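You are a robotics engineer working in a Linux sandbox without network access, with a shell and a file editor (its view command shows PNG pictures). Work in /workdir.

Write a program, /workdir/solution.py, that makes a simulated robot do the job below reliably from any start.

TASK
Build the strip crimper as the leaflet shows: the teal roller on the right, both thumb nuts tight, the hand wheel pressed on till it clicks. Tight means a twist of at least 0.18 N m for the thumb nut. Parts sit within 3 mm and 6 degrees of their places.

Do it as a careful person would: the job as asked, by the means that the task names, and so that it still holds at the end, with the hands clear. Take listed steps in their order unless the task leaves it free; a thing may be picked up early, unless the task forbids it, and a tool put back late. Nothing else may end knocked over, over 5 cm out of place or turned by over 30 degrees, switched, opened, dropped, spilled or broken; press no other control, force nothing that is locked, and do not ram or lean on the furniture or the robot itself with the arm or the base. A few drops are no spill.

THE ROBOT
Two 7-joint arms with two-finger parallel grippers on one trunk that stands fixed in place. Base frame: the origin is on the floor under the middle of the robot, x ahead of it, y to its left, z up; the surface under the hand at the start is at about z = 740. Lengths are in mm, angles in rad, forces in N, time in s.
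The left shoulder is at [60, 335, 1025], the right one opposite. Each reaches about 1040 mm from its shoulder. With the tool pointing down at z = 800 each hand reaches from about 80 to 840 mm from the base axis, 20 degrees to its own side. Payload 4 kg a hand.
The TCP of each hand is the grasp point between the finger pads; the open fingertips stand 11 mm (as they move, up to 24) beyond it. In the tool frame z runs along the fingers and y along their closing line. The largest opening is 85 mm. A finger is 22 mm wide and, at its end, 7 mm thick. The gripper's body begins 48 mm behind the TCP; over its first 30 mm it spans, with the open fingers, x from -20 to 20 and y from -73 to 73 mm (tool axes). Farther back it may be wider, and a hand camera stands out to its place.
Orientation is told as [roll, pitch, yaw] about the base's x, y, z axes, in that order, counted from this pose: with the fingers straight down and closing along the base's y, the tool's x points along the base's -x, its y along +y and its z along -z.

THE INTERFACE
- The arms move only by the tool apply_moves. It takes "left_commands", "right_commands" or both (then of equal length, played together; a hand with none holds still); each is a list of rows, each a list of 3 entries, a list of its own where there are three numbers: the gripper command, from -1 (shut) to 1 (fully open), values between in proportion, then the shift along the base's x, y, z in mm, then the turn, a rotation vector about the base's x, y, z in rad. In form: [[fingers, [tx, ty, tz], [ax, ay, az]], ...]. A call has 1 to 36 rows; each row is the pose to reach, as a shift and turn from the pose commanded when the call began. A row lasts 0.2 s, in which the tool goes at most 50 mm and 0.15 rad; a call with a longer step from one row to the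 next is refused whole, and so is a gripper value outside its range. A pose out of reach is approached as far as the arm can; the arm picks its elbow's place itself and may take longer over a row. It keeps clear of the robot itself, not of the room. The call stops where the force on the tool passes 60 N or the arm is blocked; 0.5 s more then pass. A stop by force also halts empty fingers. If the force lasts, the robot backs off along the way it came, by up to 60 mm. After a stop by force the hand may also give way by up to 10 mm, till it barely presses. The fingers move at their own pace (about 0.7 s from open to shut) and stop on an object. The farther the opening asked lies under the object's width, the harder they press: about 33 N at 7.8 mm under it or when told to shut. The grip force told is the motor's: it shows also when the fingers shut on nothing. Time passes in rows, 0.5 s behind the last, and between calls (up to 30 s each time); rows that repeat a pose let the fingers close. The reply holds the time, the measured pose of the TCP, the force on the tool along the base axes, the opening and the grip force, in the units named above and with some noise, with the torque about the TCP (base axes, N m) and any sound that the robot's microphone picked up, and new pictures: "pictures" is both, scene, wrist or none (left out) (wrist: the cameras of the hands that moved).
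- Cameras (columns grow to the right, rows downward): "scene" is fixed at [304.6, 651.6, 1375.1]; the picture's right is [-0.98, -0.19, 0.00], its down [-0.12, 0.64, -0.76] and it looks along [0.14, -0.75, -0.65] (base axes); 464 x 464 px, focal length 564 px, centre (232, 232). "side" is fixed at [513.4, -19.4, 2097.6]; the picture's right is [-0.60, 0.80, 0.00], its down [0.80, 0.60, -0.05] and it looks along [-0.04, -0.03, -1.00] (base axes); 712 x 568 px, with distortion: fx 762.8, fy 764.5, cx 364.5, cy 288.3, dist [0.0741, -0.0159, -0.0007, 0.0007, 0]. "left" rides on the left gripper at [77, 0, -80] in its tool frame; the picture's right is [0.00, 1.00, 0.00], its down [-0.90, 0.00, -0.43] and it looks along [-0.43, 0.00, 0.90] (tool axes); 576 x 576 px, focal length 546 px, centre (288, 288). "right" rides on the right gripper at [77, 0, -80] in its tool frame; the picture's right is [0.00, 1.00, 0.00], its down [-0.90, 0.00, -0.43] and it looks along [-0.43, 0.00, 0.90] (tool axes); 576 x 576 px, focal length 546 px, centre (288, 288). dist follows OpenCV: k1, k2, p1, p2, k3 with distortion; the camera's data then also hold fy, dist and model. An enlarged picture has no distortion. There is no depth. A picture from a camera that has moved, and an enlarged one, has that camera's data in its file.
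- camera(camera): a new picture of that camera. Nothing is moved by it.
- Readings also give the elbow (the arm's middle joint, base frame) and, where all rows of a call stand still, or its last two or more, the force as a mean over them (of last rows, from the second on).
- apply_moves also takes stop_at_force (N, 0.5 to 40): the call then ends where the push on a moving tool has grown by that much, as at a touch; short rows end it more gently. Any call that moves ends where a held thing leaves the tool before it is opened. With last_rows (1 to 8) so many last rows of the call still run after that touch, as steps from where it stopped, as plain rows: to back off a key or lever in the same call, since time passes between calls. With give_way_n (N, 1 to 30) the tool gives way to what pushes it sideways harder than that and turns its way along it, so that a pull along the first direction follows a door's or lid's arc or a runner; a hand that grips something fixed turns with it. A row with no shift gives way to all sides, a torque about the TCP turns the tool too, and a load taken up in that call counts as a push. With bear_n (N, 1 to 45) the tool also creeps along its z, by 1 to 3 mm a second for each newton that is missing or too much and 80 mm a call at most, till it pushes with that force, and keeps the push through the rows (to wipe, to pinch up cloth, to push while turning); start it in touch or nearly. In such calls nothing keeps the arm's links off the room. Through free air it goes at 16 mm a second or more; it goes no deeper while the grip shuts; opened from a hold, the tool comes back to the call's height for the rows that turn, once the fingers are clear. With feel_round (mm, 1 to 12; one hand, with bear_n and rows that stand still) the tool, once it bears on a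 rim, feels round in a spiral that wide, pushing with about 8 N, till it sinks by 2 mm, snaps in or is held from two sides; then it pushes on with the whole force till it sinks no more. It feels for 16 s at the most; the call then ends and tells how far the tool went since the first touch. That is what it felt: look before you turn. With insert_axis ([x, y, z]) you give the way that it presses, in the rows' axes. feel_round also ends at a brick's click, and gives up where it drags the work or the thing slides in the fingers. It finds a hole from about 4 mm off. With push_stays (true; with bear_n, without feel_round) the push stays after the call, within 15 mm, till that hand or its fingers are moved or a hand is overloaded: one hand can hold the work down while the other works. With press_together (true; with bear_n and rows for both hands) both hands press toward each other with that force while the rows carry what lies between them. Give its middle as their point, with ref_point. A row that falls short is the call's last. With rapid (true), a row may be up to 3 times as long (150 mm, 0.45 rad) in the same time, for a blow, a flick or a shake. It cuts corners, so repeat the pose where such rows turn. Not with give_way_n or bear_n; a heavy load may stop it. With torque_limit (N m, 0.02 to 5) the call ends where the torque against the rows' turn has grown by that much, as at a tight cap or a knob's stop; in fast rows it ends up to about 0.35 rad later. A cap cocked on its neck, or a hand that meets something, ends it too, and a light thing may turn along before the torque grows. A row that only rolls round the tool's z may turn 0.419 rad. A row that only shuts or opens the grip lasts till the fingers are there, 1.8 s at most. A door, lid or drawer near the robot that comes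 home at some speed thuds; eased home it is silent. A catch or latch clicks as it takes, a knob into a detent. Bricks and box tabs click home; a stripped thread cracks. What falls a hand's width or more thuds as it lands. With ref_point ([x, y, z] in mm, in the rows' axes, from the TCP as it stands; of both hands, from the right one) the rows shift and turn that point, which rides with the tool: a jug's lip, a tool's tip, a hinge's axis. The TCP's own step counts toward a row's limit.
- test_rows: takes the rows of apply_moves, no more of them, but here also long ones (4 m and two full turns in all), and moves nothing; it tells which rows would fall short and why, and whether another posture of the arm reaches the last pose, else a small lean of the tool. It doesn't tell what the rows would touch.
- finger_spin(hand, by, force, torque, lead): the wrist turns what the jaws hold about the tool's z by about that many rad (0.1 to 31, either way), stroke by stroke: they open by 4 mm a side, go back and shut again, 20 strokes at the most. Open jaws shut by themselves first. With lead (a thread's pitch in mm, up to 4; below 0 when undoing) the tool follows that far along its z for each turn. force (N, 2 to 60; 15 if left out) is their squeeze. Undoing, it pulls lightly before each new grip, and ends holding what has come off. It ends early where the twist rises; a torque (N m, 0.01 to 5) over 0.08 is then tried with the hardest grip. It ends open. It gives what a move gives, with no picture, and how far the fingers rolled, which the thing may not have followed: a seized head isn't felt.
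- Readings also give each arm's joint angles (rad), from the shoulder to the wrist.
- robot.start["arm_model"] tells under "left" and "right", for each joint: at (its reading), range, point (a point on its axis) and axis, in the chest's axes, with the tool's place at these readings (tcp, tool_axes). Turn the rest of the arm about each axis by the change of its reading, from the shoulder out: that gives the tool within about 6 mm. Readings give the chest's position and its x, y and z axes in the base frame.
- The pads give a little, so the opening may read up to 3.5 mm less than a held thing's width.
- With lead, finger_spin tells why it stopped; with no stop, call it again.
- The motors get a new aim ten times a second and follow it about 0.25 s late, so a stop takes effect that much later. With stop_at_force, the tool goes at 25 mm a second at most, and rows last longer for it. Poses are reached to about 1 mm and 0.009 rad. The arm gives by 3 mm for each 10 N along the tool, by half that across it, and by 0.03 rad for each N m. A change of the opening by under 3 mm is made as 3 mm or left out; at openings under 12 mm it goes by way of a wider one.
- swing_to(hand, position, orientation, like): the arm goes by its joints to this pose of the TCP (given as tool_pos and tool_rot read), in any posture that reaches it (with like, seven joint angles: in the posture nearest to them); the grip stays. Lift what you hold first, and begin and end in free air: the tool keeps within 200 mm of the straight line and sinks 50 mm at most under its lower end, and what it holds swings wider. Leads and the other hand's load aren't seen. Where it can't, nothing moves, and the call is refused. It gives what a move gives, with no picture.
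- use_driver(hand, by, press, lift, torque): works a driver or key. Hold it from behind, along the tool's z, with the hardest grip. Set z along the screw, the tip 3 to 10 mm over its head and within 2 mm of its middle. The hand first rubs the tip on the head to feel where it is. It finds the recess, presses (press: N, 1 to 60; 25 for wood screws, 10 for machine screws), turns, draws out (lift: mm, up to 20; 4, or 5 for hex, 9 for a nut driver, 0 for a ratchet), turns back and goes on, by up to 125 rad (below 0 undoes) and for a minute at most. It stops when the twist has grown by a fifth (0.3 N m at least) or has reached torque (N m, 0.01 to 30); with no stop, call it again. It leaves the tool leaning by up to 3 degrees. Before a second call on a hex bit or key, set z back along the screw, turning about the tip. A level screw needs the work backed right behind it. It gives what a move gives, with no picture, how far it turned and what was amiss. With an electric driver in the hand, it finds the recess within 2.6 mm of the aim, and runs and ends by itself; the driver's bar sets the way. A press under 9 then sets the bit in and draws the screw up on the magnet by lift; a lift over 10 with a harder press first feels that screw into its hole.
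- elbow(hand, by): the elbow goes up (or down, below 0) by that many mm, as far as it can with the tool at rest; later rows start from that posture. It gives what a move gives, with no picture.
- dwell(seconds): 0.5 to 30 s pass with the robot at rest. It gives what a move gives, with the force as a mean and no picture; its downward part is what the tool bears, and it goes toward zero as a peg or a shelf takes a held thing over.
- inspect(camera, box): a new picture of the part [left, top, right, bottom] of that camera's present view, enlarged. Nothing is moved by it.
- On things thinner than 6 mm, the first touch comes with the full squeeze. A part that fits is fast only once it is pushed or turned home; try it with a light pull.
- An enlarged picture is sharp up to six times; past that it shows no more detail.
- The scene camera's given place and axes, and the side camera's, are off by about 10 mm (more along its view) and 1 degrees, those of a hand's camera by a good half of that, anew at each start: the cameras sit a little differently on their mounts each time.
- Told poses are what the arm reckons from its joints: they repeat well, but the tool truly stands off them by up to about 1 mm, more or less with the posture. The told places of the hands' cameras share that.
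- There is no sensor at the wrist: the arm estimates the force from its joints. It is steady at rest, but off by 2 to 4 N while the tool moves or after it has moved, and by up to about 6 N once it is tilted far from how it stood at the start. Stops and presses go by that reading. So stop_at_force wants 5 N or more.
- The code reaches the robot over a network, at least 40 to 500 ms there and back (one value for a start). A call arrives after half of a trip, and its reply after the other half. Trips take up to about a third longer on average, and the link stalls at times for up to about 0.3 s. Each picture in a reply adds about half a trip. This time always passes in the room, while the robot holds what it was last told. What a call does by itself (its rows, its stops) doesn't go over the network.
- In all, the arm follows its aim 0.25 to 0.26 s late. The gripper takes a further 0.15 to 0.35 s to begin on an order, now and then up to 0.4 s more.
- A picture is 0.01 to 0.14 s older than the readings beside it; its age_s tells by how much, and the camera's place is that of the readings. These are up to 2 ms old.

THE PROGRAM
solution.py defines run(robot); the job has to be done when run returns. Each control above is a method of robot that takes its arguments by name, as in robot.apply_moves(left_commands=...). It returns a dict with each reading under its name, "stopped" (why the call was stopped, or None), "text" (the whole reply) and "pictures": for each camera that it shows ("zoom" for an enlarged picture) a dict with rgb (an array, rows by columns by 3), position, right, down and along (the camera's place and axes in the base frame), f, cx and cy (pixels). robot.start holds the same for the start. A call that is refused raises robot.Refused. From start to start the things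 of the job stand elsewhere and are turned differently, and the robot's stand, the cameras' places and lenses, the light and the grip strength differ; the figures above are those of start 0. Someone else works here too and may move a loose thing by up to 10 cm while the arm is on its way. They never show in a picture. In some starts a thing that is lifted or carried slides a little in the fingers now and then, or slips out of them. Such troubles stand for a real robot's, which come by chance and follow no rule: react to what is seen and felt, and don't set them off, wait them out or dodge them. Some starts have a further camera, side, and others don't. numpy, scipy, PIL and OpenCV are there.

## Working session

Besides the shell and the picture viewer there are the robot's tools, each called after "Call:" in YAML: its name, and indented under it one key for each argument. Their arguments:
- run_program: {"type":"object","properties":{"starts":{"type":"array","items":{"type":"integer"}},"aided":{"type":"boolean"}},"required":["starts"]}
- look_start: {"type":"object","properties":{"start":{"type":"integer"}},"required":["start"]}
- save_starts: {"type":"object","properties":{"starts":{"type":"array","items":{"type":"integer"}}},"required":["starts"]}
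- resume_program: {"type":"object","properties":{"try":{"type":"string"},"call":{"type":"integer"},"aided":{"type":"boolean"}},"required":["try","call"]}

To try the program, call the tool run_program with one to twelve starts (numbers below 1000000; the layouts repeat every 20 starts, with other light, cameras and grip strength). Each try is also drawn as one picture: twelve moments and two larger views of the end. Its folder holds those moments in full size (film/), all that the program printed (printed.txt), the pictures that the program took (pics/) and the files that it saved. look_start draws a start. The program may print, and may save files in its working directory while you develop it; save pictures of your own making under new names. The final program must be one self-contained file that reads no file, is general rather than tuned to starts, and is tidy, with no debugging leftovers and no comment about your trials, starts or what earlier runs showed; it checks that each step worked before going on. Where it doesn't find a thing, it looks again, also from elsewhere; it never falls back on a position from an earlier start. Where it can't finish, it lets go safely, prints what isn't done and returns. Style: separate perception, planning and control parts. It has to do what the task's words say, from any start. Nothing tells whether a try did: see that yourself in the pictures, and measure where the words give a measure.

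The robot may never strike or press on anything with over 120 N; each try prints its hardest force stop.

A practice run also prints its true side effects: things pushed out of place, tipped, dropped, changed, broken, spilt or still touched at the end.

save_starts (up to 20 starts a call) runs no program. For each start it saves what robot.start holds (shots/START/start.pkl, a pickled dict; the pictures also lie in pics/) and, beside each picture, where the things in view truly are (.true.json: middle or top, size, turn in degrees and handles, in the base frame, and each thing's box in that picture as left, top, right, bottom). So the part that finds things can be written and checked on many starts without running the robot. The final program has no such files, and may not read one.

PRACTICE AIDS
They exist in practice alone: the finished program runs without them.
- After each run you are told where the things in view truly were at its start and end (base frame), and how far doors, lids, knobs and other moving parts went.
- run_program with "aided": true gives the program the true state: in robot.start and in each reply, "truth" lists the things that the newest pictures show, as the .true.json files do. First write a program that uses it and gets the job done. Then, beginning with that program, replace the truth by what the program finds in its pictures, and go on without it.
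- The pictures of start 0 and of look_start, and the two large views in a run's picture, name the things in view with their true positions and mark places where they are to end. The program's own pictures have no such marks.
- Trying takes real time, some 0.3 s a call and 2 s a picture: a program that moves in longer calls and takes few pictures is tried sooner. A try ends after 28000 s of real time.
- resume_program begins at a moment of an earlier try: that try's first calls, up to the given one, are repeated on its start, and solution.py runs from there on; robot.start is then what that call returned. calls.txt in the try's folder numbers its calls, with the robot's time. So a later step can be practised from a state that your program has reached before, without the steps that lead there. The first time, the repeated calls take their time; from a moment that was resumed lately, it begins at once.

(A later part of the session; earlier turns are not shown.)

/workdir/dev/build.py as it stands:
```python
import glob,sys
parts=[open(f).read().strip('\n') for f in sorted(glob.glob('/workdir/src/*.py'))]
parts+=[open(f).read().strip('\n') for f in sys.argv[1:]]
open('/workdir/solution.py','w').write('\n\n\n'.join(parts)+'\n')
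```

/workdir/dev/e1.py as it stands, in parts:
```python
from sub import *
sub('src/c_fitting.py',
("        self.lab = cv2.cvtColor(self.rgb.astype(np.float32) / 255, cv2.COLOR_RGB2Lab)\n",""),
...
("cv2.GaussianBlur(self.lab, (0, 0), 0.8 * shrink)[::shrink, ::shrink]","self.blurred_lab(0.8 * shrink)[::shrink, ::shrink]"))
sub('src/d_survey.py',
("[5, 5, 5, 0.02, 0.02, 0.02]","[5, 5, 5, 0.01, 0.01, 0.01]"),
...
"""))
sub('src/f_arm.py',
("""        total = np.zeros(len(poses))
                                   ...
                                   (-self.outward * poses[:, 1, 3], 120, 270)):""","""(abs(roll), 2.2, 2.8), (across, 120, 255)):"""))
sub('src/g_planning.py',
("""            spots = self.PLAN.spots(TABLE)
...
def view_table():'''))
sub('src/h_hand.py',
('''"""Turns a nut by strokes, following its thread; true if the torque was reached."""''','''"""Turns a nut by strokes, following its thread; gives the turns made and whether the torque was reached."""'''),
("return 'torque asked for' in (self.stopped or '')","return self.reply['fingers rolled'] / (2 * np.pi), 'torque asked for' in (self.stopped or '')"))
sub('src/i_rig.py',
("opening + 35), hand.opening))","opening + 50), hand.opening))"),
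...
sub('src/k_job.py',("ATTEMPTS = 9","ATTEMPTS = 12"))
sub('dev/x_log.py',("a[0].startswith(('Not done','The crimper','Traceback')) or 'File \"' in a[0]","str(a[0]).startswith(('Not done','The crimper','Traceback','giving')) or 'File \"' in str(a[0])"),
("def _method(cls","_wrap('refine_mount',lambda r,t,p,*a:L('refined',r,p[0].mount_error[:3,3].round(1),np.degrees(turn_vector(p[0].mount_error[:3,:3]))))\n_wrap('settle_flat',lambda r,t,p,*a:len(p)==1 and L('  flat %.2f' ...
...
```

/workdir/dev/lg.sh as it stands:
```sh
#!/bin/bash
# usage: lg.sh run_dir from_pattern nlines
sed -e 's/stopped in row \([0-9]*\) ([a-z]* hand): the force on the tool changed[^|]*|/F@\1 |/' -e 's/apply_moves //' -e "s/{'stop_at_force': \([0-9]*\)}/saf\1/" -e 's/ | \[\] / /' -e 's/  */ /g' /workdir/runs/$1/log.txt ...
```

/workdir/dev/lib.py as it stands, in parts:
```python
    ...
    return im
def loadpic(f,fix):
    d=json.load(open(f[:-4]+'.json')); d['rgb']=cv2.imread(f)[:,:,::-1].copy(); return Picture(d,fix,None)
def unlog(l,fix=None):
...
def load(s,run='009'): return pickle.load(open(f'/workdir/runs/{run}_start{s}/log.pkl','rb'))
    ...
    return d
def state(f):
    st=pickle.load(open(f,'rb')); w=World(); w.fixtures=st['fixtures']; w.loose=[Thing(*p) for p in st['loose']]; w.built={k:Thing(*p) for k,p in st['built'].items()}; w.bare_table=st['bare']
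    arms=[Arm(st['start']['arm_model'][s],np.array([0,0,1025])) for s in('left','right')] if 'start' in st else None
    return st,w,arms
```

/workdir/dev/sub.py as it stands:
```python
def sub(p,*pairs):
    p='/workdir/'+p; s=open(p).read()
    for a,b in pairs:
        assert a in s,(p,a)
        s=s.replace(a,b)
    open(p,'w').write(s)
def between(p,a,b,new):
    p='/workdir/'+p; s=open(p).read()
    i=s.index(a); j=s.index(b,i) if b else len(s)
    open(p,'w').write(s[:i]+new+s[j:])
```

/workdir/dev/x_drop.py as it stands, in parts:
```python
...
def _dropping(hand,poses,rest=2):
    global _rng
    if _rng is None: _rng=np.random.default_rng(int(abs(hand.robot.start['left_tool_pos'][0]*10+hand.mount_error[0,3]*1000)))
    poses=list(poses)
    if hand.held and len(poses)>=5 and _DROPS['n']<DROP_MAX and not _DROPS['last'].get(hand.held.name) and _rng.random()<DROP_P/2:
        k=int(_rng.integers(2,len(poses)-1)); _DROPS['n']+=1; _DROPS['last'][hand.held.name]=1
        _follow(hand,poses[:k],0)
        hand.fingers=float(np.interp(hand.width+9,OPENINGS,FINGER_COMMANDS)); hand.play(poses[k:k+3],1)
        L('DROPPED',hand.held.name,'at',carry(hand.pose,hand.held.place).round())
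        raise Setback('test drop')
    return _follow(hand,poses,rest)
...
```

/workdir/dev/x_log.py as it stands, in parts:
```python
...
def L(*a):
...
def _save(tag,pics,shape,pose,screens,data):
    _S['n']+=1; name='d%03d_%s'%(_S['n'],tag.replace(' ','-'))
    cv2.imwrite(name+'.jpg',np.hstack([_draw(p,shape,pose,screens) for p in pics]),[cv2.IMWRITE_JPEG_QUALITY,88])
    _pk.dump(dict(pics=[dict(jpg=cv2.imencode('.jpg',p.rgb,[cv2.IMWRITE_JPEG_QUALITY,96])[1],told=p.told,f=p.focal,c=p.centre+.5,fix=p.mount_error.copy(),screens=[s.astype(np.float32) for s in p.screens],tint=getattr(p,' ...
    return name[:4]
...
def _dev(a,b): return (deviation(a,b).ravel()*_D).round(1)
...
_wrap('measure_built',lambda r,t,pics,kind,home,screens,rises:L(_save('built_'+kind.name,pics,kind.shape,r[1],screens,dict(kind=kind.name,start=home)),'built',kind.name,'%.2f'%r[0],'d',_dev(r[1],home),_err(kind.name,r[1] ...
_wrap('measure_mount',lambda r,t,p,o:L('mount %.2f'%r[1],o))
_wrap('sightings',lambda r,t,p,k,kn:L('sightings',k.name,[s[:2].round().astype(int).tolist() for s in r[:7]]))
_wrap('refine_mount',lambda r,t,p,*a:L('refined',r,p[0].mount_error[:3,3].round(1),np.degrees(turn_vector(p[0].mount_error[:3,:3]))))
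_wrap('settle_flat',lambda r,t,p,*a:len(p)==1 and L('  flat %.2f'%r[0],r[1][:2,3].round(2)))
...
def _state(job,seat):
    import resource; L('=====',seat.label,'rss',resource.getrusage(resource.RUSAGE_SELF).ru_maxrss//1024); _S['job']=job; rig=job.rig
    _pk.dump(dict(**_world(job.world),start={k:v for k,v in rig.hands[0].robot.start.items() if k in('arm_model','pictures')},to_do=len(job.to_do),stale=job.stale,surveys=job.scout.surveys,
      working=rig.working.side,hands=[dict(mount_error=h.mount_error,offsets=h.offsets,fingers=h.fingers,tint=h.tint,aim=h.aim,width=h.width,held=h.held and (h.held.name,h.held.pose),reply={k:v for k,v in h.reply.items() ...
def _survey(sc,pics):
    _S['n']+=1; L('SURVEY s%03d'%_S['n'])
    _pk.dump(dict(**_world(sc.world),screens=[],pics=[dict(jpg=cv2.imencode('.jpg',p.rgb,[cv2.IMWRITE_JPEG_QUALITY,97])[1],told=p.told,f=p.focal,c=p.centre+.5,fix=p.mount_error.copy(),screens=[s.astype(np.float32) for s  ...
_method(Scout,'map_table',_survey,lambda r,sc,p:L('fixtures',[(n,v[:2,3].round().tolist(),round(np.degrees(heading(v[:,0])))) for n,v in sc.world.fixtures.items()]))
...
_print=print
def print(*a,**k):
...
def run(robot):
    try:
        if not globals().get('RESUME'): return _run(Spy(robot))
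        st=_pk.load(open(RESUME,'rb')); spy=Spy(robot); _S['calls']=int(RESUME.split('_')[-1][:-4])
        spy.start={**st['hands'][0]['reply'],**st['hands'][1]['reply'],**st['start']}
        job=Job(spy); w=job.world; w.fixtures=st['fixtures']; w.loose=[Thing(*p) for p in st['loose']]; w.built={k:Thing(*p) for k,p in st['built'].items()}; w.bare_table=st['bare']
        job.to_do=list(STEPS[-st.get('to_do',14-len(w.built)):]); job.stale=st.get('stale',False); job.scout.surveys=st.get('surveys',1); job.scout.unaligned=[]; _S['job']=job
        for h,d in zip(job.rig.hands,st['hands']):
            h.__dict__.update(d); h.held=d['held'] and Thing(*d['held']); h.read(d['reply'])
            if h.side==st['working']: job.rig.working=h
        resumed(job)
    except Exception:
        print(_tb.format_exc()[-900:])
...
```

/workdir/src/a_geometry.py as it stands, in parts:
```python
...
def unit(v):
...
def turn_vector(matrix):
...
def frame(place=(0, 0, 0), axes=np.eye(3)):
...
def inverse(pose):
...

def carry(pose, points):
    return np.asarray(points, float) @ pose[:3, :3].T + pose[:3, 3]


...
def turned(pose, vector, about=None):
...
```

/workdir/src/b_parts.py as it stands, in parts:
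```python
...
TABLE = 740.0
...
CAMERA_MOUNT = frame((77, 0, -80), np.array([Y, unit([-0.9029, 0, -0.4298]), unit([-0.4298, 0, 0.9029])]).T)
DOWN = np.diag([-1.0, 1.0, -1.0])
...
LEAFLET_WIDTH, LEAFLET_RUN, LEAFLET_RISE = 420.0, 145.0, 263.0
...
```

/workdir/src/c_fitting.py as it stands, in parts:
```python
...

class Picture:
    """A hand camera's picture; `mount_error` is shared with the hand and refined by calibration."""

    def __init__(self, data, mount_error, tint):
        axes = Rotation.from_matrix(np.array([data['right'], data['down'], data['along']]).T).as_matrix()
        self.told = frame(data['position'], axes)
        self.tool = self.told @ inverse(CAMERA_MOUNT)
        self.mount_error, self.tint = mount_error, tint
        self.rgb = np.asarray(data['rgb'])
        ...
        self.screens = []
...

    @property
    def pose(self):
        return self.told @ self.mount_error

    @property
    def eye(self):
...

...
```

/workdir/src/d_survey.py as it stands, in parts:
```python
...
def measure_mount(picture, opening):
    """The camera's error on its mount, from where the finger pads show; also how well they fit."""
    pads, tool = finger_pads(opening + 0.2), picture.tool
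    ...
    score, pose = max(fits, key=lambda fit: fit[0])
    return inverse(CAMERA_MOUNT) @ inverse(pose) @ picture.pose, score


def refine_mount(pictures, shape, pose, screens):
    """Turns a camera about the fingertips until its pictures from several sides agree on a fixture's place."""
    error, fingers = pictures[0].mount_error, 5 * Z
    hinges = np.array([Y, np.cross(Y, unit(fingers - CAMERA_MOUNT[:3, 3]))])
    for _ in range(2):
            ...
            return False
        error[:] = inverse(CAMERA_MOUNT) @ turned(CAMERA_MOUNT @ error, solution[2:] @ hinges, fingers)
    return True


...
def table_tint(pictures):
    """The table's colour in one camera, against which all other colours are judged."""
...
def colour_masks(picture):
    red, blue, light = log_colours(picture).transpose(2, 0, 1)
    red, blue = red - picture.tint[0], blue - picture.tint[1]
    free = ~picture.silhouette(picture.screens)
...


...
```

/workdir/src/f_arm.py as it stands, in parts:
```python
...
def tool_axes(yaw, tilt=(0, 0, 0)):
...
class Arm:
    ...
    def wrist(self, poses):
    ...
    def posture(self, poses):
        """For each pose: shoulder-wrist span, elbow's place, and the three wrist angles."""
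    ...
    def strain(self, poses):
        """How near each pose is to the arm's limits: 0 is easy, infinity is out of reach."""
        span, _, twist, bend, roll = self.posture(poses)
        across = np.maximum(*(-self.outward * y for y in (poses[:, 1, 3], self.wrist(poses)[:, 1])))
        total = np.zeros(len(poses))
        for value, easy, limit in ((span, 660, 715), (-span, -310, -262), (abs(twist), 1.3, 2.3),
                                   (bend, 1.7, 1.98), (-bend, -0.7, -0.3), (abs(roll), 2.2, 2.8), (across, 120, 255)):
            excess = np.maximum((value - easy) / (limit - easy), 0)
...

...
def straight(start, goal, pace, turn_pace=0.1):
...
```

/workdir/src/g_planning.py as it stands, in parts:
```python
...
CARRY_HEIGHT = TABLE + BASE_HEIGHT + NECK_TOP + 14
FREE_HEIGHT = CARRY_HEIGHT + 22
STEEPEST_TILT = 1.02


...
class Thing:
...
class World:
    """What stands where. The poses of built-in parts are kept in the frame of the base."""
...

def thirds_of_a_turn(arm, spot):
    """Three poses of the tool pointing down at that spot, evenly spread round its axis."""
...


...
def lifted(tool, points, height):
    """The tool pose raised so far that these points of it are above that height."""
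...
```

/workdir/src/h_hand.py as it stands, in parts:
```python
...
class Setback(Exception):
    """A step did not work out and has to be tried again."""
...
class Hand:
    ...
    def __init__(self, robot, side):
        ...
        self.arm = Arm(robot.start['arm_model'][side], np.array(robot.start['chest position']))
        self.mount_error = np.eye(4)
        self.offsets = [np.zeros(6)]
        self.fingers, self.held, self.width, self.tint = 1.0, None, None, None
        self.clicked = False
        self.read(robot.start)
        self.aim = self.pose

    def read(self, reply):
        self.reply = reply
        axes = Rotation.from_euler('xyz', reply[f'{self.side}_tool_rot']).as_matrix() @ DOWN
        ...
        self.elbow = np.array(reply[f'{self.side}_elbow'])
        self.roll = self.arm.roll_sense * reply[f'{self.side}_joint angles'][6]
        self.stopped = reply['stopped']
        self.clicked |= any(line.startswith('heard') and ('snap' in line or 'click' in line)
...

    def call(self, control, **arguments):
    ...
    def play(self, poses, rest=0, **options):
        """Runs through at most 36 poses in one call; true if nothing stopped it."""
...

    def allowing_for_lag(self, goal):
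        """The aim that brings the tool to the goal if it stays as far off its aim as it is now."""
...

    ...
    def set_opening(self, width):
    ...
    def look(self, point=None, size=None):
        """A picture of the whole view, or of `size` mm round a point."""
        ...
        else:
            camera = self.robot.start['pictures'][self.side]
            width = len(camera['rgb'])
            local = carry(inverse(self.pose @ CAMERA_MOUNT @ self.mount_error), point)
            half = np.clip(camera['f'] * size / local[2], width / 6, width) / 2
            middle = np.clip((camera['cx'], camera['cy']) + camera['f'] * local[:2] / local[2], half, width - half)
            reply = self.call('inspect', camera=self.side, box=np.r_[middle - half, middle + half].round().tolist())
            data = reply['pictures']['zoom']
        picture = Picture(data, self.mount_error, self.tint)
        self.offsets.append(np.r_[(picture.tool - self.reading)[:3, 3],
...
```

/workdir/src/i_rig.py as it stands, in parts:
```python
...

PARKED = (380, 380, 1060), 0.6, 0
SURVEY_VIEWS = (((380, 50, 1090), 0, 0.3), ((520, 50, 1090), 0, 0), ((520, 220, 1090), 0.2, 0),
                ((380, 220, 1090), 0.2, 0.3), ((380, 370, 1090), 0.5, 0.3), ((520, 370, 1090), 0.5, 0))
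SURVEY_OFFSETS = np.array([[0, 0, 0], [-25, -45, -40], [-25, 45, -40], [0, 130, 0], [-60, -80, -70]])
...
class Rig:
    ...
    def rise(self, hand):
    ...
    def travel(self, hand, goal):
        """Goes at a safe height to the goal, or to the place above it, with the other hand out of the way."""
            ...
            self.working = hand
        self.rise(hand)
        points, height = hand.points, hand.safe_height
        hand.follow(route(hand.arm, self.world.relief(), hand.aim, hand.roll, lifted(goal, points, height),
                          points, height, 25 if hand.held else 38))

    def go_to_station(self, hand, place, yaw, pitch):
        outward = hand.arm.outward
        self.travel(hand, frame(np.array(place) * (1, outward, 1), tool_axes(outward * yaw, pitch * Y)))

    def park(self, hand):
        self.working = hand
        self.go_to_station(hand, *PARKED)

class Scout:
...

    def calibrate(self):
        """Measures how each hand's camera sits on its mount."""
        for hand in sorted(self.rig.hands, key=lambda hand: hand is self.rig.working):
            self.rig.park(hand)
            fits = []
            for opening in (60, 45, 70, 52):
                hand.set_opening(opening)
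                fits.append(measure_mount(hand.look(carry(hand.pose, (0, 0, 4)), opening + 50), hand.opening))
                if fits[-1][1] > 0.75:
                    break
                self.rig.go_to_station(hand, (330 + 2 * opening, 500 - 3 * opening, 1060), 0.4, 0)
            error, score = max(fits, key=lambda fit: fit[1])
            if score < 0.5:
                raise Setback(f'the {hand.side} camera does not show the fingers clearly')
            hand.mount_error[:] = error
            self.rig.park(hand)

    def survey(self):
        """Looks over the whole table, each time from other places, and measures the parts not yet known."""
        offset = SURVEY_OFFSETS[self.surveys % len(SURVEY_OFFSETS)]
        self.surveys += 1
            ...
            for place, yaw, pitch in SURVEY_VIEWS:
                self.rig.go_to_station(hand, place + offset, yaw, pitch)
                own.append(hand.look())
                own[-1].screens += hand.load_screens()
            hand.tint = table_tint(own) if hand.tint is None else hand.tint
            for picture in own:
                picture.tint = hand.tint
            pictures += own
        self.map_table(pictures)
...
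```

```bash
cd /workdir; cp -r src dev/src_016; cat > dev/e2.py <<'EOF'
from sub import *
sub('src/a_geometry.py',('''def carry(pose, points):''','''def mean_pose(poses):
    poses = np.array(poses)
    return frame(poses[:, :3, 3].mean(0), Rotation.from_matrix(poses[:, :3, :3]).mean().as_matrix())


def carry(pose, points):'''))
between('src/c_fitting.py','class Picture:','    @property\n    def eye','''def told_pose(data):
    """The camera's pose as the robot tells it with a picture."""
    axes = np.array([data['right'], data['down'], data['along']]).T
    return frame(data['position'], Rotation.from_matrix(axes).as_matrix())


class Camera:
    """A hand's camera: its mount as told and as measured, and the table's colour in its pictures."""

    def __init__(self, told_mount):
        self.told_mount = self.mount = told_mount
        self.tint = None


class Picture:
    """A hand camera's picture. Its pose follows later refinements of the camera's mount."""

    def __init__(self, data, camera):
        self.camera = camera
        self.tool = told_pose(data) @ inverse(camera.told_mount)
        self.rgb = np.asarray(data['rgb'])
        self.focal, self.centre = float(data['f']), np.array([data['cx'], data['cy']]) - 0.5
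        self.screens = []
        self.blurs, self.edge_maps = {}, {}

    @property
    def pose(self):
        return self.tool @ self.camera.mount

''')
sub('src/d_survey.py',
('''"""The camera's error on its mount, from where the finger pads show; also how well they fit."""''','''"""The camera's pose in the tool frame, from where the finger pads show; also how well they fit."""'''),
('return inverse(CAMERA_MOUNT) @ inverse(pose) @ picture.pose, score','return inverse(pose) @ picture.pose, score'),
('error, fingers = pictures[0].mount_error, 5 * Z','camera, fingers = pictures[0].camera, 5 * Z'),
('unit(fingers - CAMERA_MOUNT[:3, 3])','unit(fingers - camera.mount[:3, 3])'),
('error[:] = inverse(CAMERA_MOUNT) @ turned(CAMERA_MOUNT @ error, solution[2:] @ hinges, fingers)','camera.mount = turned(camera.mount, solution[2:] @ hinges, fingers)'),
('red - picture.tint[0], blue - picture.tint[1]','red - picture.camera.tint[0], blue - picture.camera.tint[1]'))
sub('src/h_hand.py',
('''        self.mount_error = np.eye(4)
''',''),
('self.fingers, self.held, self.width, self.tint = 1.0, None, None, None','self.fingers, self.held, self.width = 1.0, None, None'),
('''        self.aim = self.pose

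    def read(''','''        self.aim = self.pose
        self.camera = Camera(inverse(self.reading) @ told_pose(robot.start['pictures'][side]))

    def read('''),
('''            camera = self.robot.start['pictures'][self.side]
            width = len(camera['rgb'])
            local = carry(inverse(self.pose @ CAMERA_MOUNT @ self.mount_error), point)
            half = np.clip(camera['f'] * size / local[2], width / 6, width) / 2
            middle = np.clip((camera['cx'], camera['cy']) + camera['f'] * local[:2] / local[2], half, width - half)
''','''            lens = self.robot.start['pictures'][self.side]
            width = len(lens['rgb'])
            local = carry(inverse(self.pose @ self.camera.mount), point)
            half = np.clip(lens['f'] * size / local[2], width / 6, width) / 2
            middle = np.clip((lens['cx'], lens['cy']) + lens['f'] * local[:2] / local[2], half, width - half)
'''),
('Picture(data, self.mount_error, self.tint)','Picture(data, self.camera)'))
between('src/i_rig.py','    def calibrate(self):','    def survey(self):','''    def calibrate(self):
        """Measures how each hand's camera sits on its mount, looking at the fingers against three backgrounds."""
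        for hand in sorted(self.rig.hands, key=lambda hand: hand is self.rig.working):
            self.rig.park(hand)
            told_mounts, fits = [], []
            for tool, opening in zip(thirds_of_a_turn(hand.arm, hand.aim[:3, 3] - 60 * hand.arm.outward * Y), (60, 45, 68)):
                self.rig.travel(hand, tool)
                hand.set_opening(opening)
                picture = hand.look(carry(hand.pose, (0, 0, 4)), opening + 50)
                told_mounts.append(inverse(hand.reading) @ picture.tool @ hand.camera.told_mount)
                fits.append(measure_mount(picture, hand.opening))
            mount, score = max(fits, key=lambda fit: fit[1])
            if score < 0.5:
                raise Setback(f'the {hand.side} camera does not show the fingers clearly')
            hand.camera.told_mount, hand.camera.mount = mean_pose(told_mounts), mount
            hand.offsets.clear()
            hand.look()
            self.rig.park(hand)

''')
sub('src/i_rig.py',('''            hand.tint = table_tint(own) if hand.tint is None else hand.tint
            for picture in own:
                picture.tint = hand.tint
''','''            if hand.camera.tint is None:
                hand.camera.tint = table_tint(own)
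'''))
# dev
sub('dev/x_log.py',
("told=p.told,f=p.focal,c=p.centre+.5,fix=p.mount_error.copy(),screens=[s.astype(np.float32) for s in p.screens],tint=getattr(p,'tint',None))","tool=p.tool,f=p.focal,c=p.centre+.5,mount=p.camera.mount,screens=[s.astype(np.float32) for s in p.screens],tint=p.camera.tint)"),
("told=p.told,f=p.focal,c=p.centre+.5,fix=p.mount_error.copy(),screens=[s.astype(np.float32) for s in p.screens],tint=p.tint)","tool=p.tool,f=p.focal,c=p.centre+.5,mount=p.camera.mount,screens=[s.astype(np.float32) for s in p.screens],tint=p.camera.tint)"),
("L('refined',r,p[0].mount_error[:3,3].round(1),np.degrees(turn_vector(p[0].mount_error[:3,:3])))","L('refined',r,'mount',_dev(p[0].camera.mount,CAMERA_MOUNT),'told',_dev(p[0].camera.told_mount,CAMERA_MOUNT))"),
("L('mount %.2f'%r[1],o)","L('mount %.2f'%r[1],o,_dev(r[0],CAMERA_MOUNT))"),
("dict(mount_error=h.mount_error,offsets=h.offsets,fingers=h.fingers,tint=h.tint,aim","dict(cam=dict(h.camera.__dict__),offsets=h.offsets,fingers=h.fingers,aim"),
("h.__dict__.update(d); h.held","h.__dict__.update(d); h.camera.__dict__.update(d['cam'] if 'cam' in d else dict(told_mount=CAMERA_MOUNT,mount=CAMERA_MOUNT@d['mount_error'],tint=d['tint'])); h.held"))
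sub('dev/x_drop.py',("hand.mount_error[0,3]*1000","hand.camera.mount[0,3]*1000"))
between('dev/lib.py','def loadpic','def state(','''def unlog(l):
    if 'tool' not in l: l=dict(l,tool=l['told']@inverse(CAMERA_MOUNT),mount=CAMERA_MOUNT@l['fix'])
    c=Camera(l['mount']); c.tint=l.get('tint'); t=l['tool']@l['mount']
    p=Picture(dict(rgb=cv2.imdecode(l['jpg'],1),position=t[:3,3],right=t[:3,0],down=t[:3,1],along=t[:3,2],f=l['f'],cx=l['c'][0],cy=l['c'][1]),c)
    p.screens=[s.astype(float) for s in l['screens']]; return p
NAMES={'axle pin':'pin','thick washer':'washer','short fluted roller':"yellow roller",'necked fluted roller':"teal roller",'slotted strip guide':'guide','spacer':'spacer','top plate':'plate','thumb nut':'nut','hand wheel':'wheel','crimper base':'base'}
def dbg(f):
    d=pickle.load(open(f,'rb'))
    d['pics']=[unlog(l) for l in d['pics']]; d['screens']=[s.astype(float) for s in d['screens']]; d['file']=f
    return d
def world(st):
    w=World(); w.fixtures=st['fixtures']; w.loose=[Thing(*p) for p in st['loose']]; w.built={k:Thing(*p) for k,p in st['built'].items()}; w.bare_table=st['bare']; return w
''')
EOF
cd dev; python e2.py; cd ..; cat > dev/t30.py <<'EOF'
from lib import *
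st,w,arms=state(sorted(glob.glob('/workdir/runs/016_start35/state_*.pkl'))[0])
a=arms[0]; print(a.upper,a.fore,a.hand,a.shoulder); print(st['start']['arm_model']['left']['range'])
def lean(pose):
    e=a.posture(pose[None])[1][0]-a.shoulder; d=unit((a.wrist(pose)-a.shoulder)*(1,1,0)); return round(float(np.arctan2(e@d,e[2])),2)
for p,y,pt in (PARKED,*SURVEY_VIEWS,((450,400,1040),.6,0),((480,400,1020),.6,0)):
    print(p,[lean(frame(np.array(p)+o,tool_axes(y,pt*Y))) for o in SURVEY_OFFSETS])
for z in (760,830,900,1000,1060): print(z,[(r,lean(frame((60+r,335,z),DOWN))) for r in (260,300,350,400,450,500)])
EOF
cd dev; python t30.py
```

```text
420.7512447991093 314.4503458417561 309.50105007899407 [  59.9  335.4 1025. ]
[[-3.05433, 3.05433], [-2.19911, 2.19911], [-3.05433, 3.05433], [0.03491, 2.53073], [-3.05433, 3.05433], [-2.04204, 2.04204], [-3.05433, 3.05433]]
(380, 380, 1060) [0.04, 0.01, 0.04, 0.14, -0.04]
(380, 50, 1090) [0.46, 0.49, 0.36, 0.31, 0.5]
(520, 50, 1090) [0.57, 0.58, 0.46, 0.42, 0.58]
(520, 220, 1090) [0.39, 0.38, 0.32, 0.36, 0.35]
(380, 220, 1090) [0.28, 0.28, 0.22, 0.24, 0.26]
(380, 370, 1090) [0.25, 0.21, 0.22, 0.32, 0.16]
(520, 370, 1090) [0.36, 0.31, 0.33, 0.43, 0.25]
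(450, 400, 1040) [0.22, 0.19, 0.22, 0.32, 0.15]
(480, 400, 1020) [0.3, 0.27, 0.31, 0.39, 0.24]
760 [(260, 0.56), (300, 0.58), (350, 0.62), (400, 0.68), (450, 0.74), (500, 0.81)]
830 [(260, 0.31), (300, 0.37), (350, 0.45), (400, 0.52), (450, 0.6), (500, 0.69)]
900 [(260, 0.12), (300, 0.2), (350, 0.3), (400, 0.39), (450, 0.49), (500, 0.59)]
1000 [(260, -0.06), (300, 0.04), (350, 0.15), (400, 0.26), (450, 0.38), (500, 0.49)]
1060 [(260, -0.11), (300, -0.01), (350, 0.11), (400, 0.22), (450, 0.34), (500, 0.46)]
```

```bash
cd /workdir; cat > dev/e2.py <<'EOF'
from sub import *
sub('src/f_arm.py',
('''        span, _, twist, bend, roll = self.posture(poses)
        across = np.maximum(*(-self.outward * y for y in (poses[:, 1, 3], self.wrist(poses)[:, 1])))
''','''        span, elbow, twist, bend, roll = self.posture(poses)
        wrist = self.wrist(poses)
        across = np.maximum(-self.outward * poses[:, 1, 3], -self.outward * wrist[:, 1])
        lean = (unit(elbow - self.shoulder) * unit((wrist - self.shoulder) * (1, 1, 0))).sum(1)
'''),
('''        for value, easy, limit in ((span, 660, 715), (-span, -310, -262), (abs(twist), 1.3, 2.3),
                                   (bend, 1.7, 1.98), (-bend, -0.7, -0.3), (abs(roll), 2.2, 2.8), (across, 120, 255)):''',
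'''        for value, easy, limit in ((span, 660, 715), (-span, -310, -262), (-lean, -0.3, 0.1), (across, 120, 255),
                                   (abs(twist), 1.3, 2.3), (bend, 1.7, 1.98), (-bend, -0.7, -0.3), (abs(roll), 2.2, 2.8)):'''))
sub('src/h_hand.py',
('''        self.clicked = False
        self.read(robot.start)
''','''        self.clicked = self.fell_short = False
        self.read(robot.start)
'''),
('''        self.roll = self.arm.roll_sense * reply[f'{self.side}_joint angles'][6]
''','''        self.joints = reply[f'{self.side}_joint angles']
'''),
('''    @property
    def safe_height(self):''','''    @property
    def roll(self):
        return self.arm.roll_sense * self.joints[6]

    @property
    def tangled(self):
        """Whether the shoulder or the wrist has flipped over, so that joints run into their limits."""
        return self.fell_short or abs(self.joints[0]) > 2.0 or self.joints[1] < -0.15 or self.joints[5] < 0

    @property
    def safe_height(self):'''),
('''            self.aim = self.pose
            raise Setback(f'the {self.side} arm fell short')
''','''            self.aim, self.fell_short = self.pose, True
            raise Setback(f'the {self.side} arm fell short')
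'''),
('''    def allowing_for_lag(''','''    def untangle(self, goal):
        """Rises high and swings to the goal in a posture like the one that the arm began in."""
        self.play(straight(self.aim, lifted(self.aim, self.points, SWING_HEIGHT), 20), 1)
        self.fell_short = False
        like = [*self.robot.start[f'{self.side}_joint angles'][:6], self.arm.roll_sense * self.arm.posture(goal[None])[4][0]]
        self.read(self.call('swing_to', hand=self.side, position=goal[:3, 3].tolist(), like=like,
                            orientation=Rotation.from_matrix(goal[:3, :3] @ DOWN).as_euler('xyz').tolist()))
        self.aim = self.pose

    def allowing_for_lag('''))
sub('src/g_planning.py',('''FREE_HEIGHT = CARRY_HEIGHT + 22
''','''FREE_HEIGHT = CARRY_HEIGHT + 22
SWING_HEIGHT = TABLE + LEAFLET_RISE
'''))
sub('src/i_rig.py',('PARKED = (380, 380, 1060), 0.6, 0','PARKED = (470, 410, 1040), 0.6, 0'),
('''        self.rise(hand)
        points, height''','''        self.rise(hand)
        if hand.tangled:
            hand.untangle(station(hand.arm, *PARKED))
        points, height'''),
('''    def go_to_station(self, hand, place, yaw, pitch):
        outward = hand.arm.outward
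        self.travel(hand, frame(np.array(place) * (1, outward, 1), tool_axes(outward * yaw, pitch * Y)))

''',''),
('self.go_to_station(hand, *PARKED)','self.travel(hand, station(hand.arm, *PARKED))'),
('self.rig.go_to_station(hand, place + offset, yaw, pitch)','self.rig.travel(hand, station(hand.arm, place + offset, yaw, pitch))'),
('hand.aim[:3, 3] - 60 * hand.arm.outward * Y','hand.aim[:3, 3]'))
sub('src/g_planning.py',('''def thirds_of_a_turn(''','''def station(arm, place, yaw, pitch):
    """A tool pose that is given for the left arm, mirrored if this is the right one."""
    return frame(np.array(place) * (1, arm.outward, 1), tool_axes(arm.outward * yaw, pitch * Y))


def thirds_of_a_turn('''))
EOF
cd dev; python e2.py; cd ..; for s in 35 33; do grep -n "fell short\|=====" runs/016_start$s/log.txt | head -20 | cut -c1-150; ls runs/016_start$s/state*; done
```

```text
4:[10 16s] ===== left axle pin rss 133
10:[34 48s] PRINT left axle pin: the right arm fell short
11:[36 51s] ===== left axle pin rss 133
13:[37 52s] PRINT left axle pin: the right arm fell short
14:[39 55s] ===== left axle pin rss 133
81:[199 332s] ===== right axle pin rss 326
96:[223 376s] ===== left washer rss 326
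111:[246 420s] ===== right washer rss 326
126:[269 464s] ===== yellow roller rss 326
141:[296 514s] ===== teal roller rss 326
156:[321 565s] ===== far strip guide rss 326
170:[346 614s] ===== near strip guide rss 326
197:[405 724s] ===== left spacer rss 326
208:[424 762s] PRINT left spacer: the right arm fell short
209:[425 764s] ===== left spacer rss 326
212:[426 765s] PRINT left spacer: the right arm fell short
213:[427 766s] ===== left spacer rss 326
229:[474 838s] PRINT left spacer: the right arm fell short
230:[475 840s] ===== left spacer rss 326
233:[476 841s] PRINT left spacer: the right arm fell short
runs/016_start35/state_10.pkl
runs/016_start35/state_199.pkl
runs/016_start35/state_223.pkl
runs/016_start35/state_246.pkl
runs/016_start35/state_269.pkl
runs/016_start35/state_296.pkl
runs/016_start35/state_321.pkl
runs/016_start35/state_346.pkl
runs/016_start35/state_36.pkl
runs/016_start35/state_39.pkl
runs/016_start35/state_405.pkl
runs/016_start35/state_425.pkl
runs/016_start35/state_427.pkl
runs/016_start35/state_475.pkl
runs/016_start35/state_477.pkl
runs/016_start35/state_479.pkl
runs/016_start35/state_489.pkl
runs/016_start35/state_491.pkl
runs/016_start35/state_512.pkl
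runs/016_start35/state_573.pkl
runs/016_start35/state_575.pkl
runs/016_start35/state_577.pkl
3:[8 12s] ===== left axle pin rss 133
59:[161 265s] ===== left axle pin rss 316
84:[240 386s] ===== right axle pin rss 339
95:[297 469s] ===== right axle pin rss 339
106:[349 544s] ===== right axle pin rss 339
117:[402 621s] ===== right axle pin rss 341
127:[454 696s] ===== right axle pin rss 341
137:[508 768s] ===== right axle pin rss 341
147:[559 840s] ===== right axle pin rss 341
172:[645 971s] ===== left washer rss 341
194:[685 1041s] ===== right washer rss 341
210:[710 1080s] ===== right washer rss 341
212:[712 1084s] PRINT right washer: the left arm fell short
213:[714 1086s] ===== right washer rss 341
215:[715 1087s] PRINT right washer: the left arm fell short
216:[717 1089s] ===== right washer rss 341
218:[718 1090s] PRINT right washer: the left arm fell short
219:[720 1093s] ===== right washer rss 341
221:[721 1093s] PRINT right washer: the left arm fell short
222:[723 1096s] ===== right washer rss 341
runs/016_start33/state_161.pkl
runs/016_start33/state_240.pkl
runs/016_start33/state_297.pkl
runs/016_start33/state_349.pkl
runs/016_start33/state_402.pkl
runs/016_start33/state_454.pkl
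runs/016_start33/state_508.pkl
runs/016_start33/state_559.pkl
runs/016_start33/state_645.pkl
runs/016_start33/state_685.pkl
runs/016_start33/state_710.pkl
runs/016_start33/state_714.pkl
runs/016_start33/state_717.pkl
runs/016_start33/state_720.pkl
runs/016_start33/state_723.pkl
runs/016_start33/state_726.pkl
runs/016_start33/state_729.pkl
runs/016_start33/state_732.pkl
runs/016_start33/state_735.pkl
runs/016_start33/state_738.pkl
runs/016_start33/state_741.pkl
runs/016_start33/state_8.pkl
```

```bash
cd /workdir; cat > dev/x_r.py <<'EOF'
RESUME='/workdir/runs/016_start35/state_475.pkl'
def resumed(job):
    for h in job.rig.hands: _print(h.side,h.joints,h.tangled,h.pose[:3,3])
    h=job.rig.working
    job.rig.park(h); _print(h.reply['text'][:200]); _print(h.side,h.joints,h.tangled,h.pose[:3,3])
EOF
python dev/build.py dev/x_log.py dev/x_r.py; grep -n "RESUME" dev/x_log.py | cut -c1-200; sed -n 1,5p runs/016_start35/calls.txt | cut -c1-200; ls runs/016_start35 | grep -v "^d[0-9]\|^state\|^s[0-9]"
```

```text
88:        if not globals().get('RESUME'): return _run(Spy(robot))
89:        st=_pk.load(open(RESUME,'rb')); spy=Spy(robot); _S['calls']=int(RESUME.split('_')[-1][:-4])
1 2.1 s apply_moves
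2 4.3 s elbow
3 6.1 s apply_moves
4 6.3 s inspect
5 8.3 s apply_moves
calls.txt
film
film.png
log.txt
pics
printed.txt
solution.py
```

Call:
resume_program:
  try: "016_start35"
  call: 475

```text
start 35: the program ran to its end; ended at 861 s after 4 calls; force stops 0; side effects: crimper spacer1 is still touched; picture: runs/019_start35/film.png
truly, at the start (base frame, mm): crimper base middle [471.0, -55.0, 775.0], turned -128.0 degrees; axle pin middle [523.0, 254.0, 772.0], turned -78.0 degrees; thick washer middle [542.0, 162.0, 758.0], turned -78.0 degrees; spacer middle [404.0, -482.0, 753.0], turned -16.0 degrees; slotted strip guide middle [387.0, 216.0, 767.0], turned -78.0 degrees; axle pin middle [532.0, 210.0, 772.0], turned -78.0 degrees; thick washer middle [549.0, 125.0, 758.0], turned -78.0 degrees; spacer middle [445.0, -315.0, 761.0], turned -90.0 degrees; slotted strip guide middle [359.0, 294.0, 746.0], turned -20.0 degrees; short fluted roller middle [436.0, 230.0, 759.0], turned 5.0 degrees; necked fluted roller middle [469.0, 86.0, 771.0], turned -153.0 degrees; top plate middle [515.0, -330.0, 762.0], turned -90.0 degrees; thumb nut middle [320.0, -247.0, 746.0], turned -56.0 degrees; thumb nut middle [294.0, -307.0, 746.0], turned 155.0 degrees; hand wheel middle [305.0, -384.0, 751.0], turned -50.0 degrees; board of rollers middle [466.0, 181.0, 751.0], turned -78.0 degrees
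truly, at the end (base frame, mm): crimper base middle [471.0, -55.0, 775.0], turned -128.0 degrees; axle pin middle [460.0, -69.0, 773.0], turned -162.0 degrees; thick washer middle [460.0, -69.0, 766.0], turned -102.0 degrees; spacer middle [404.0, -482.0, 753.0], turned -16.0 degrees; slotted strip guide middle [499.0, -77.0, 768.0], turned -128.0 degrees; axle pin middle [481.0, -42.0, 773.0], turned -103.0 degrees; thick washer middle [481.0, -42.0, 766.0], turned -88.0 degrees; spacer middle [471.0, -409.0, 1020.0], turned 45.0 degrees; slotted strip guide middle [442.0, -33.0, 768.0], turned 52.0 degrees; short fluted roller middle [482.0, -42.0, 779.0], turned -103.0 degrees; necked fluted roller middle [460.0, -69.0, 791.0], turned 116.0 degrees; top plate middle [515.0, -330.0, 762.0], turned -90.0 degrees; thumb nut middle [320.0, -247.0, 746.0], turned -56.0 degrees; thumb nut middle [294.0, -307.0, 746.0], turned 155.0 degrees; hand wheel middle [305.0, -384.0, 751.0], turned -50.0 degrees; board of frame parts middle [450.0, -330.0, 750.0], turned -90.0 degrees
left [-0.403, 0.054, -0.255, 1.761, 0.01, 1.328, 2.697] False [ 379.6   380.03 1059.95]
right [3.06, -1.187, 1.641, 1.466, 1.185, 1.539, -2.826] True [509.4  -39.49 876.65]
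t: 860.6
left_tool_pos: [380.2, 379.7, 1060.0]
left_tool_rot: [-0.002, 0.004, 0.59]
left_wrist_force: [1.2, 0.4, 0.2]
left_torque: [-0.16, 0.03, 0.07]
left_opening: 85.2
left_finger_force: 0.1
left_jo
right [2.574, -0.286, 2.721, 1.567, 0.112, 1.311, 2.681] True [ 469.6  -409.69 1039.95]
```

```bash
cd /workdir; cat > dev/x_r.py <<'EOF'
RESUME='/workdir/runs/016_start35/state_475.pkl'
def resumed(job):
    h=job.rig.working
    _print(h.robot.start['right_joint angles'])
    def show(): _print([l for l in h.reply['text'].split('\n') if not l.startswith(('left_','right_','chest'))],h.joints,h.tangled,h.pose[:3,3])
    for i in range(2):
        h.untangle(station(h.arm,*PARKED)); show()
    g=station(h.arm,*PARKED)
    for like in ([-0.2,0.4,-0.5,1.5,0.2,1.3,2.6],[0,0.3,0,1.5,0,1.3,2.6]):
      for pos in ([470,-410,1040],[400,-380,1060]):
        try:
            h.read(h.call('swing_to',hand='right',position=pos,orientation=[0,0,-0.6],like=like)); show()
        except Setback as e: _print(e)
EOF
python dev/build.py dev/x_log.py dev/x_r.py
```

```text
(no output)
```

Call:
resume_program:
  try: "016_start35"
  call: 475

```text
start 35: the program ran to its end; ended at 859 s after 8 calls; force stops 0; side effects: crimper spacer1 is still touched; picture: runs/020_start35/film.png
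truly, at the start (base frame, mm): crimper base middle [471.0, -55.0, 775.0], turned -128.0 degrees; axle pin middle [523.0, 254.0, 772.0], turned -78.0 degrees; thick washer middle [542.0, 162.0, 758.0], turned -78.0 degrees; spacer middle [404.0, -482.0, 753.0], turned -16.0 degrees; slotted strip guide middle [387.0, 216.0, 767.0], turned -78.0 degrees; axle pin middle [532.0, 210.0, 772.0], turned -78.0 degrees; thick washer middle [549.0, 125.0, 758.0], turned -78.0 degrees; spacer middle [445.0, -315.0, 761.0], turned -90.0 degrees; slotted strip guide middle [359.0, 294.0, 746.0], turned -20.0 degrees; short fluted roller middle [436.0, 230.0, 759.0], turned 5.0 degrees; necked fluted roller middle [469.0, 86.0, 771.0], turned -153.0 degrees; top plate middle [515.0, -330.0, 762.0], turned -90.0 degrees; thumb nut middle [320.0, -247.0, 746.0], turned -56.0 degrees; thumb nut middle [294.0, -307.0, 746.0], turned 155.0 degrees; hand wheel middle [305.0, -384.0, 751.0], turned -50.0 degrees; board of rollers middle [466.0, 181.0, 751.0], turned -78.0 degrees
truly, at the end (base frame, mm): crimper base middle [471.0, -55.0, 775.0], turned -128.0 degrees; spacer middle [404.0, -482.0, 753.0], turned -16.0 degrees; slotted strip guide middle [499.0, -77.0, 768.0], turned -128.0 degrees; axle pin middle [481.0, -42.0, 773.0], turned -103.0 degrees; spacer middle [471.0, -410.0, 1019.0], turned 32.0 degrees; slotted strip guide middle [442.0, -33.0, 768.0], turned 52.0 degrees; short fluted roller middle [482.0, -42.0, 779.0], turned -103.0 degrees; necked fluted roller middle [460.0, -69.0, 791.0], turned 116.0 degrees; top plate middle [515.0, -330.0, 762.0], turned -90.0 degrees; thumb nut middle [320.0, -247.0, 746.0], turned -56.0 degrees; board of frame parts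 middle [450.0, -330.0, 750.0], turned -90.0 degrees; board of rollers middle [466.0, 182.0, 751.0], turned -78.0 degrees
[3.06, -1.187, 1.641, 1.466, 1.185, 1.539, -2.826]
['t: 856.6'] [2.087, -0.517, 1.857, 1.583, 0.501, 1.419, 2.264] True [ 469.4  -410.19 1039.95]
['t: 858.5'] [2.087, -0.517, 1.857, 1.583, 0.501, 1.419, 2.264] True [ 469.4  -410.19 1039.95]
the robot refused a call: it found no way there; nothing moved
the robot refused a call: it found no way there; nothing moved
the robot refused a call: it found no way there; nothing moved
the robot refused a call: it found no way there; nothing moved
```

```bash
cd /workdir; cat > dev/t30.py <<'EOF'
from lib import *
import re
for run in ('016_start33','016_start35'):
  for f in sorted(glob.glob(f'/workdir/runs/{run}/state_*.pkl'),key=lambda f:int(re.findall(r'\d+',f)[-1]))[:16]:
    st=pickle.load(open(f,'rb')); print(f[-8:],*[(np.round(h['reply'][s+'_joint angles'],1).tolist(),np.round(h['reply'][s+'_tool_pos']).tolist(),np.round(h['reply'][s+'_tool_rot'],1).tolist()) for h,s in zip(st['hands'],('left','right')) if s==('left' if '33' in run else 'right')])
EOF
cd dev; python t30.py; cd ..; bash dev/lg.sh 016_start33 "685 1041" 22 200
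```

```text
te_8.pkl ([-0.7, 0.1, -0.6, 1.8, 0.0, 1.3, 2.7], [380.0, 379.0, 1060.0], [0.0, 0.0, 0.6])
_161.pkl ([0.4, 0.7, 0.2, 1.5, -0.2, 1.0, 0.1], [569.0, 188.0, 875.0], [0.0, 0.0, 2.9])
_240.pkl ([0.5, 0.8, -0.3, 1.3, 0.3, 1.1, -0.2], [485.0, -28.0, 876.0], [-0.0, 0.0, 2.4])
_297.pkl ([-0.3, 0.3, -0.4, 2.1, 0.2, 0.7, 2.2], [387.0, 327.0, 887.0], [-0.0, 0.0, 0.8])
_349.pkl ([-0.4, 0.1, -0.2, 1.8, 0.0, 1.3, 2.7], [379.0, 380.0, 1059.0], [0.0, 0.0, 0.6])
_402.pkl ([-0.3, 0.0, -0.1, 1.8, 0.0, 1.3, 2.7], [379.0, 380.0, 1060.0], [-0.0, 0.0, 0.6])
_454.pkl ([-0.3, 0.0, -0.1, 1.8, 0.0, 1.3, 2.7], [379.0, 379.0, 1059.0], [-0.0, 0.0, 0.6])
_508.pkl ([-0.3, 0.0, -0.2, 1.8, 0.0, 1.3, 2.7], [379.0, 379.0, 1059.0], [-0.0, 0.0, 0.6])
_559.pkl ([-0.4, 0.1, -0.2, 1.8, 0.0, 1.3, 2.7], [379.0, 379.0, 1060.0], [-0.0, 0.0, 0.6])
_645.pkl ([1.6, 0.7, 0.5, 1.9, -1.9, -0.6, -2.4], [457.0, -63.0, 900.0], [-0.0, -1.0, 0.1])
_685.pkl ([0.4, 0.8, -0.7, 1.3, -2.6, -1.2, 3.0], [485.0, -29.0, 875.0], [0.0, -0.0, 2.2])
_710.pkl ([0.3, 1.0, -1.1, 1.3, -2.3, -1.3, 3.1], [479.0, -62.0, 874.0], [0.0, 0.0, 1.9])
_714.pkl ([0.3, 1.5, -2.1, 1.3, -1.5, -2.0, 3.1], [452.0, -60.0, 896.0], [0.0, 0.0, 1.6])
_717.pkl ([0.3, 1.5, -2.1, 1.3, -1.5, -2.0, 3.1], [451.0, -59.0, 896.0], [0.0, 0.0, 1.6])
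_720.pkl ([0.3, 1.5, -2.1, 1.3, -1.5, -2.0, 3.1], [449.0, -58.0, 898.0], [0.0, 0.0, 1.6])
_723.pkl ([0.3, 1.5, -2.1, 1.3, -1.5, -2.1, 3.1], [447.0, -56.0, 898.0], [0.0, 0.0, 1.6])
e_10.pkl ([1.6, -0.1, 1.7, 1.8, 0.1, 1.3, 2.6], [380.0, -380.0, 1060.0], [-0.0, 0.0, -0.6])
e_36.pkl ([3.1, -0.9, 1.5, 1.2, 0.7, 1.9, 1.8], [392.0, -52.0, 1090.0], [0.0, 0.3, -0.0])
e_39.pkl ([3.1, -0.8, 1.7, 1.2, 0.5, 1.8, 1.9], [389.0, -48.0, 1086.0], [0.0, 0.3, -0.0])
_199.pkl ([1.6, -0.1, 1.7, 1.8, 0.1, 1.3, 2.6], [381.0, -380.0, 1060.0], [-0.0, 0.0, -0.6])
_223.pkl ([1.6, -0.1, 1.7, 1.8, 0.1, 1.3, 2.6], [381.0, -380.0, 1060.0], [-0.0, 0.0, -0.6])
_246.pkl ([1.6, -0.1, 1.7, 1.8, 0.1, 1.3, 2.6], [381.0, -380.0, 1060.0], [-0.0, 0.0, -0.6])
_269.pkl ([1.6, -0.1, 1.7, 1.8, 0.1, 1.3, 2.6], [381.0, -380.0, 1060.0], [-0.0, 0.0, -0.6])
_296.pkl ([1.6, -0.1, 1.7, 1.8, 0.1, 1.3, 2.6], [381.0, -380.0, 1060.0], [-0.0, 0.0, -0.6])
_321.pkl ([1.6, -0.1, 1.7, 1.8, 0.1, 1.3, 2.6], [381.0, -380.0, 1060.0], [-0.0, 0.0, -0.6])
_346.pkl ([1.6, -0.1, 1.7, 1.8, 0.1, 1.3, 2.6], [381.0, -380.0, 1060.0], [-0.0, 0.0, -0.6])
_405.pkl ([1.6, -0.1, 1.7, 1.8, 0.1, 1.3, 2.6], [381.0, -380.0, 1060.0], [-0.0, 0.0, -0.6])
_425.pkl ([3.1, -1.3, 1.6, 1.5, 1.3, 1.6, -0.8], [511.0, -41.0, 864.0], [-0.0, -0.0, -2.6])
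_427.pkl ([3.1, -1.2, 1.6, 1.5, 1.2, 1.6, -0.8], [511.0, -40.0, 864.0], [-0.0, -0.0, -2.5])
_475.pkl ([3.1, -1.2, 1.6, 1.5, 1.2, 1.5, -2.8], [510.0, -39.0, 877.0], [-0.0, -0.0, 1.7])
_477.pkl ([3.1, -1.2, 1.6, 1.5, 1.2, 1.6, -2.7], [510.0, -38.0, 875.0], [-0.0, -0.0, 1.8])
_479.pkl ([3.1, -1.2, 1.6, 1.5, 1.2, 1.5, -2.6], [505.0, -36.0, 879.0], [-0.0, -0.0, 2.0])
[685 1041s] d088 built washer 0.81 d [-0.2 -0.1 1.2 0. -0. -0.1] ERR [0.8 0.7 0.3] truetilt 0
[685 1041s] ===== right washer rss 341
[685 1041s] pick left washer [570. 138. 758.] cost 9.9 open 37 yaw,tilt (-2.09, array([ 0., -0., 0.]))
[687 1045s] elbow {'hand': 'left', 'by': 200} | | ['left hand out of reach, approached as far as the arm can: row 1'] F [1.1, -1.0, -1.2] T [0.14, 0.21, 0.0] P [529.7, 40.6, 873.4] w 59.7
[690 1050s] elbow {'hand': 'left', 'by': 200} | | ['left hand out of reach, approached as far as the arm can: row 1'] F [0.2, -0.2, -0.5] T [0.06, -0.09, -0.1] P [569.5, 138.2, 871.0] w 59.7
[692 1052s] d089 confirm washer 0.86 [ 0. -0.4 0. -0. 0. -0. ] ERR [ 0.4 0.7 -0.2] truetilt 0
[694 1056s] d090 confirm washer 0.70 [-0. 0. -0.1 0. 0. -0. ] ERR [ 0.4 0.7 -0.3] truetilt 0
[696 1060s] take True 23.7 24.0
[698 1064s] elbow {'hand': 'left', 'by': 200} | | ['left hand out of reach, approached as far as the arm can: row 1'] F [0.0, 1.4, -0.6] T [-0.21, -0.01, 0.03] P [569.6, 137.2, 853.8] w 23.7
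[699 1064s] d091 held washer 0.77 [-0. -0. 21.9] d [ 0.1 -0. 0.1 -0. -0. -0. ] ERR [0.4 0.1 0.2] truetilt 0 
[699 1064s] target (array([479., -62., 768.]), np.float64(0.0))
[701 1068s] elbow {'hand': 'left', 'by': 200} | | ['left hand out of reach, approached as far as the arm can: row 1'] F [-1.7, -0.8, 0.3] T [0.13, -0.3, -0.04] P [544.1, 57.3, 853.4] w 23.7
[703 1072s] elbow {'hand': 'left', 'by': 200} | | ['left hand out of reach, approached as far as the arm can: row 1'] F [0.0, -0.6, -1.4] T [0.15, -0.04, 0.0] P [506.1, -19.7, 854.1] w 23.7
[705 1074s] elbow {'hand': 'left', 'by': 200} | | ['left hand out of reach, approached as far as the arm can: row 1'] F [0.4, -0.4, -0.3] T [0.09, 0.08, -0.1] P [492.9, -41.5, 853.5] w 23.7
[706 1075s] DROPPED washer at [479. -62. 831.]
[706 1075s] PRINT right washer: test drop
[710 1080s] elbow {'hand': 'left', 'by': 200} | | ['left hand out of reach, approached as far as the arm can: row 1'] F [-0.6, -1.8, -2.9] T [0.23, -0.11, -0.17] P [478.7, -62.1, 874.2] w 38.7
[710 1080s] ===== right washer rss 341
[712 1084s] {} | | ['left hand out of reach, approached as far as the arm can: row 3 (row 3: joint 6, 7 at its end (1 is at the shoulder); short by 5.0 mm and 0.07 rad)'] F [0.8, -1.6, -0.4] T [0.29, 
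[712 1084s] PRINT right washer: the left arm fell short
[714 1086s] ===== right washer rss 341
[715 1087s] {} | | ['left hand out of reach, approached as far as the arm can: row 1 (row 1: joint 6, 7 at its end (1 is at the shoulder); short by 14.0 mm and 0.105 rad)'] F [-0.1, -1.1, -0.5] T [0.2
[715 1087s] PRINT right washer: the left arm fell short
```

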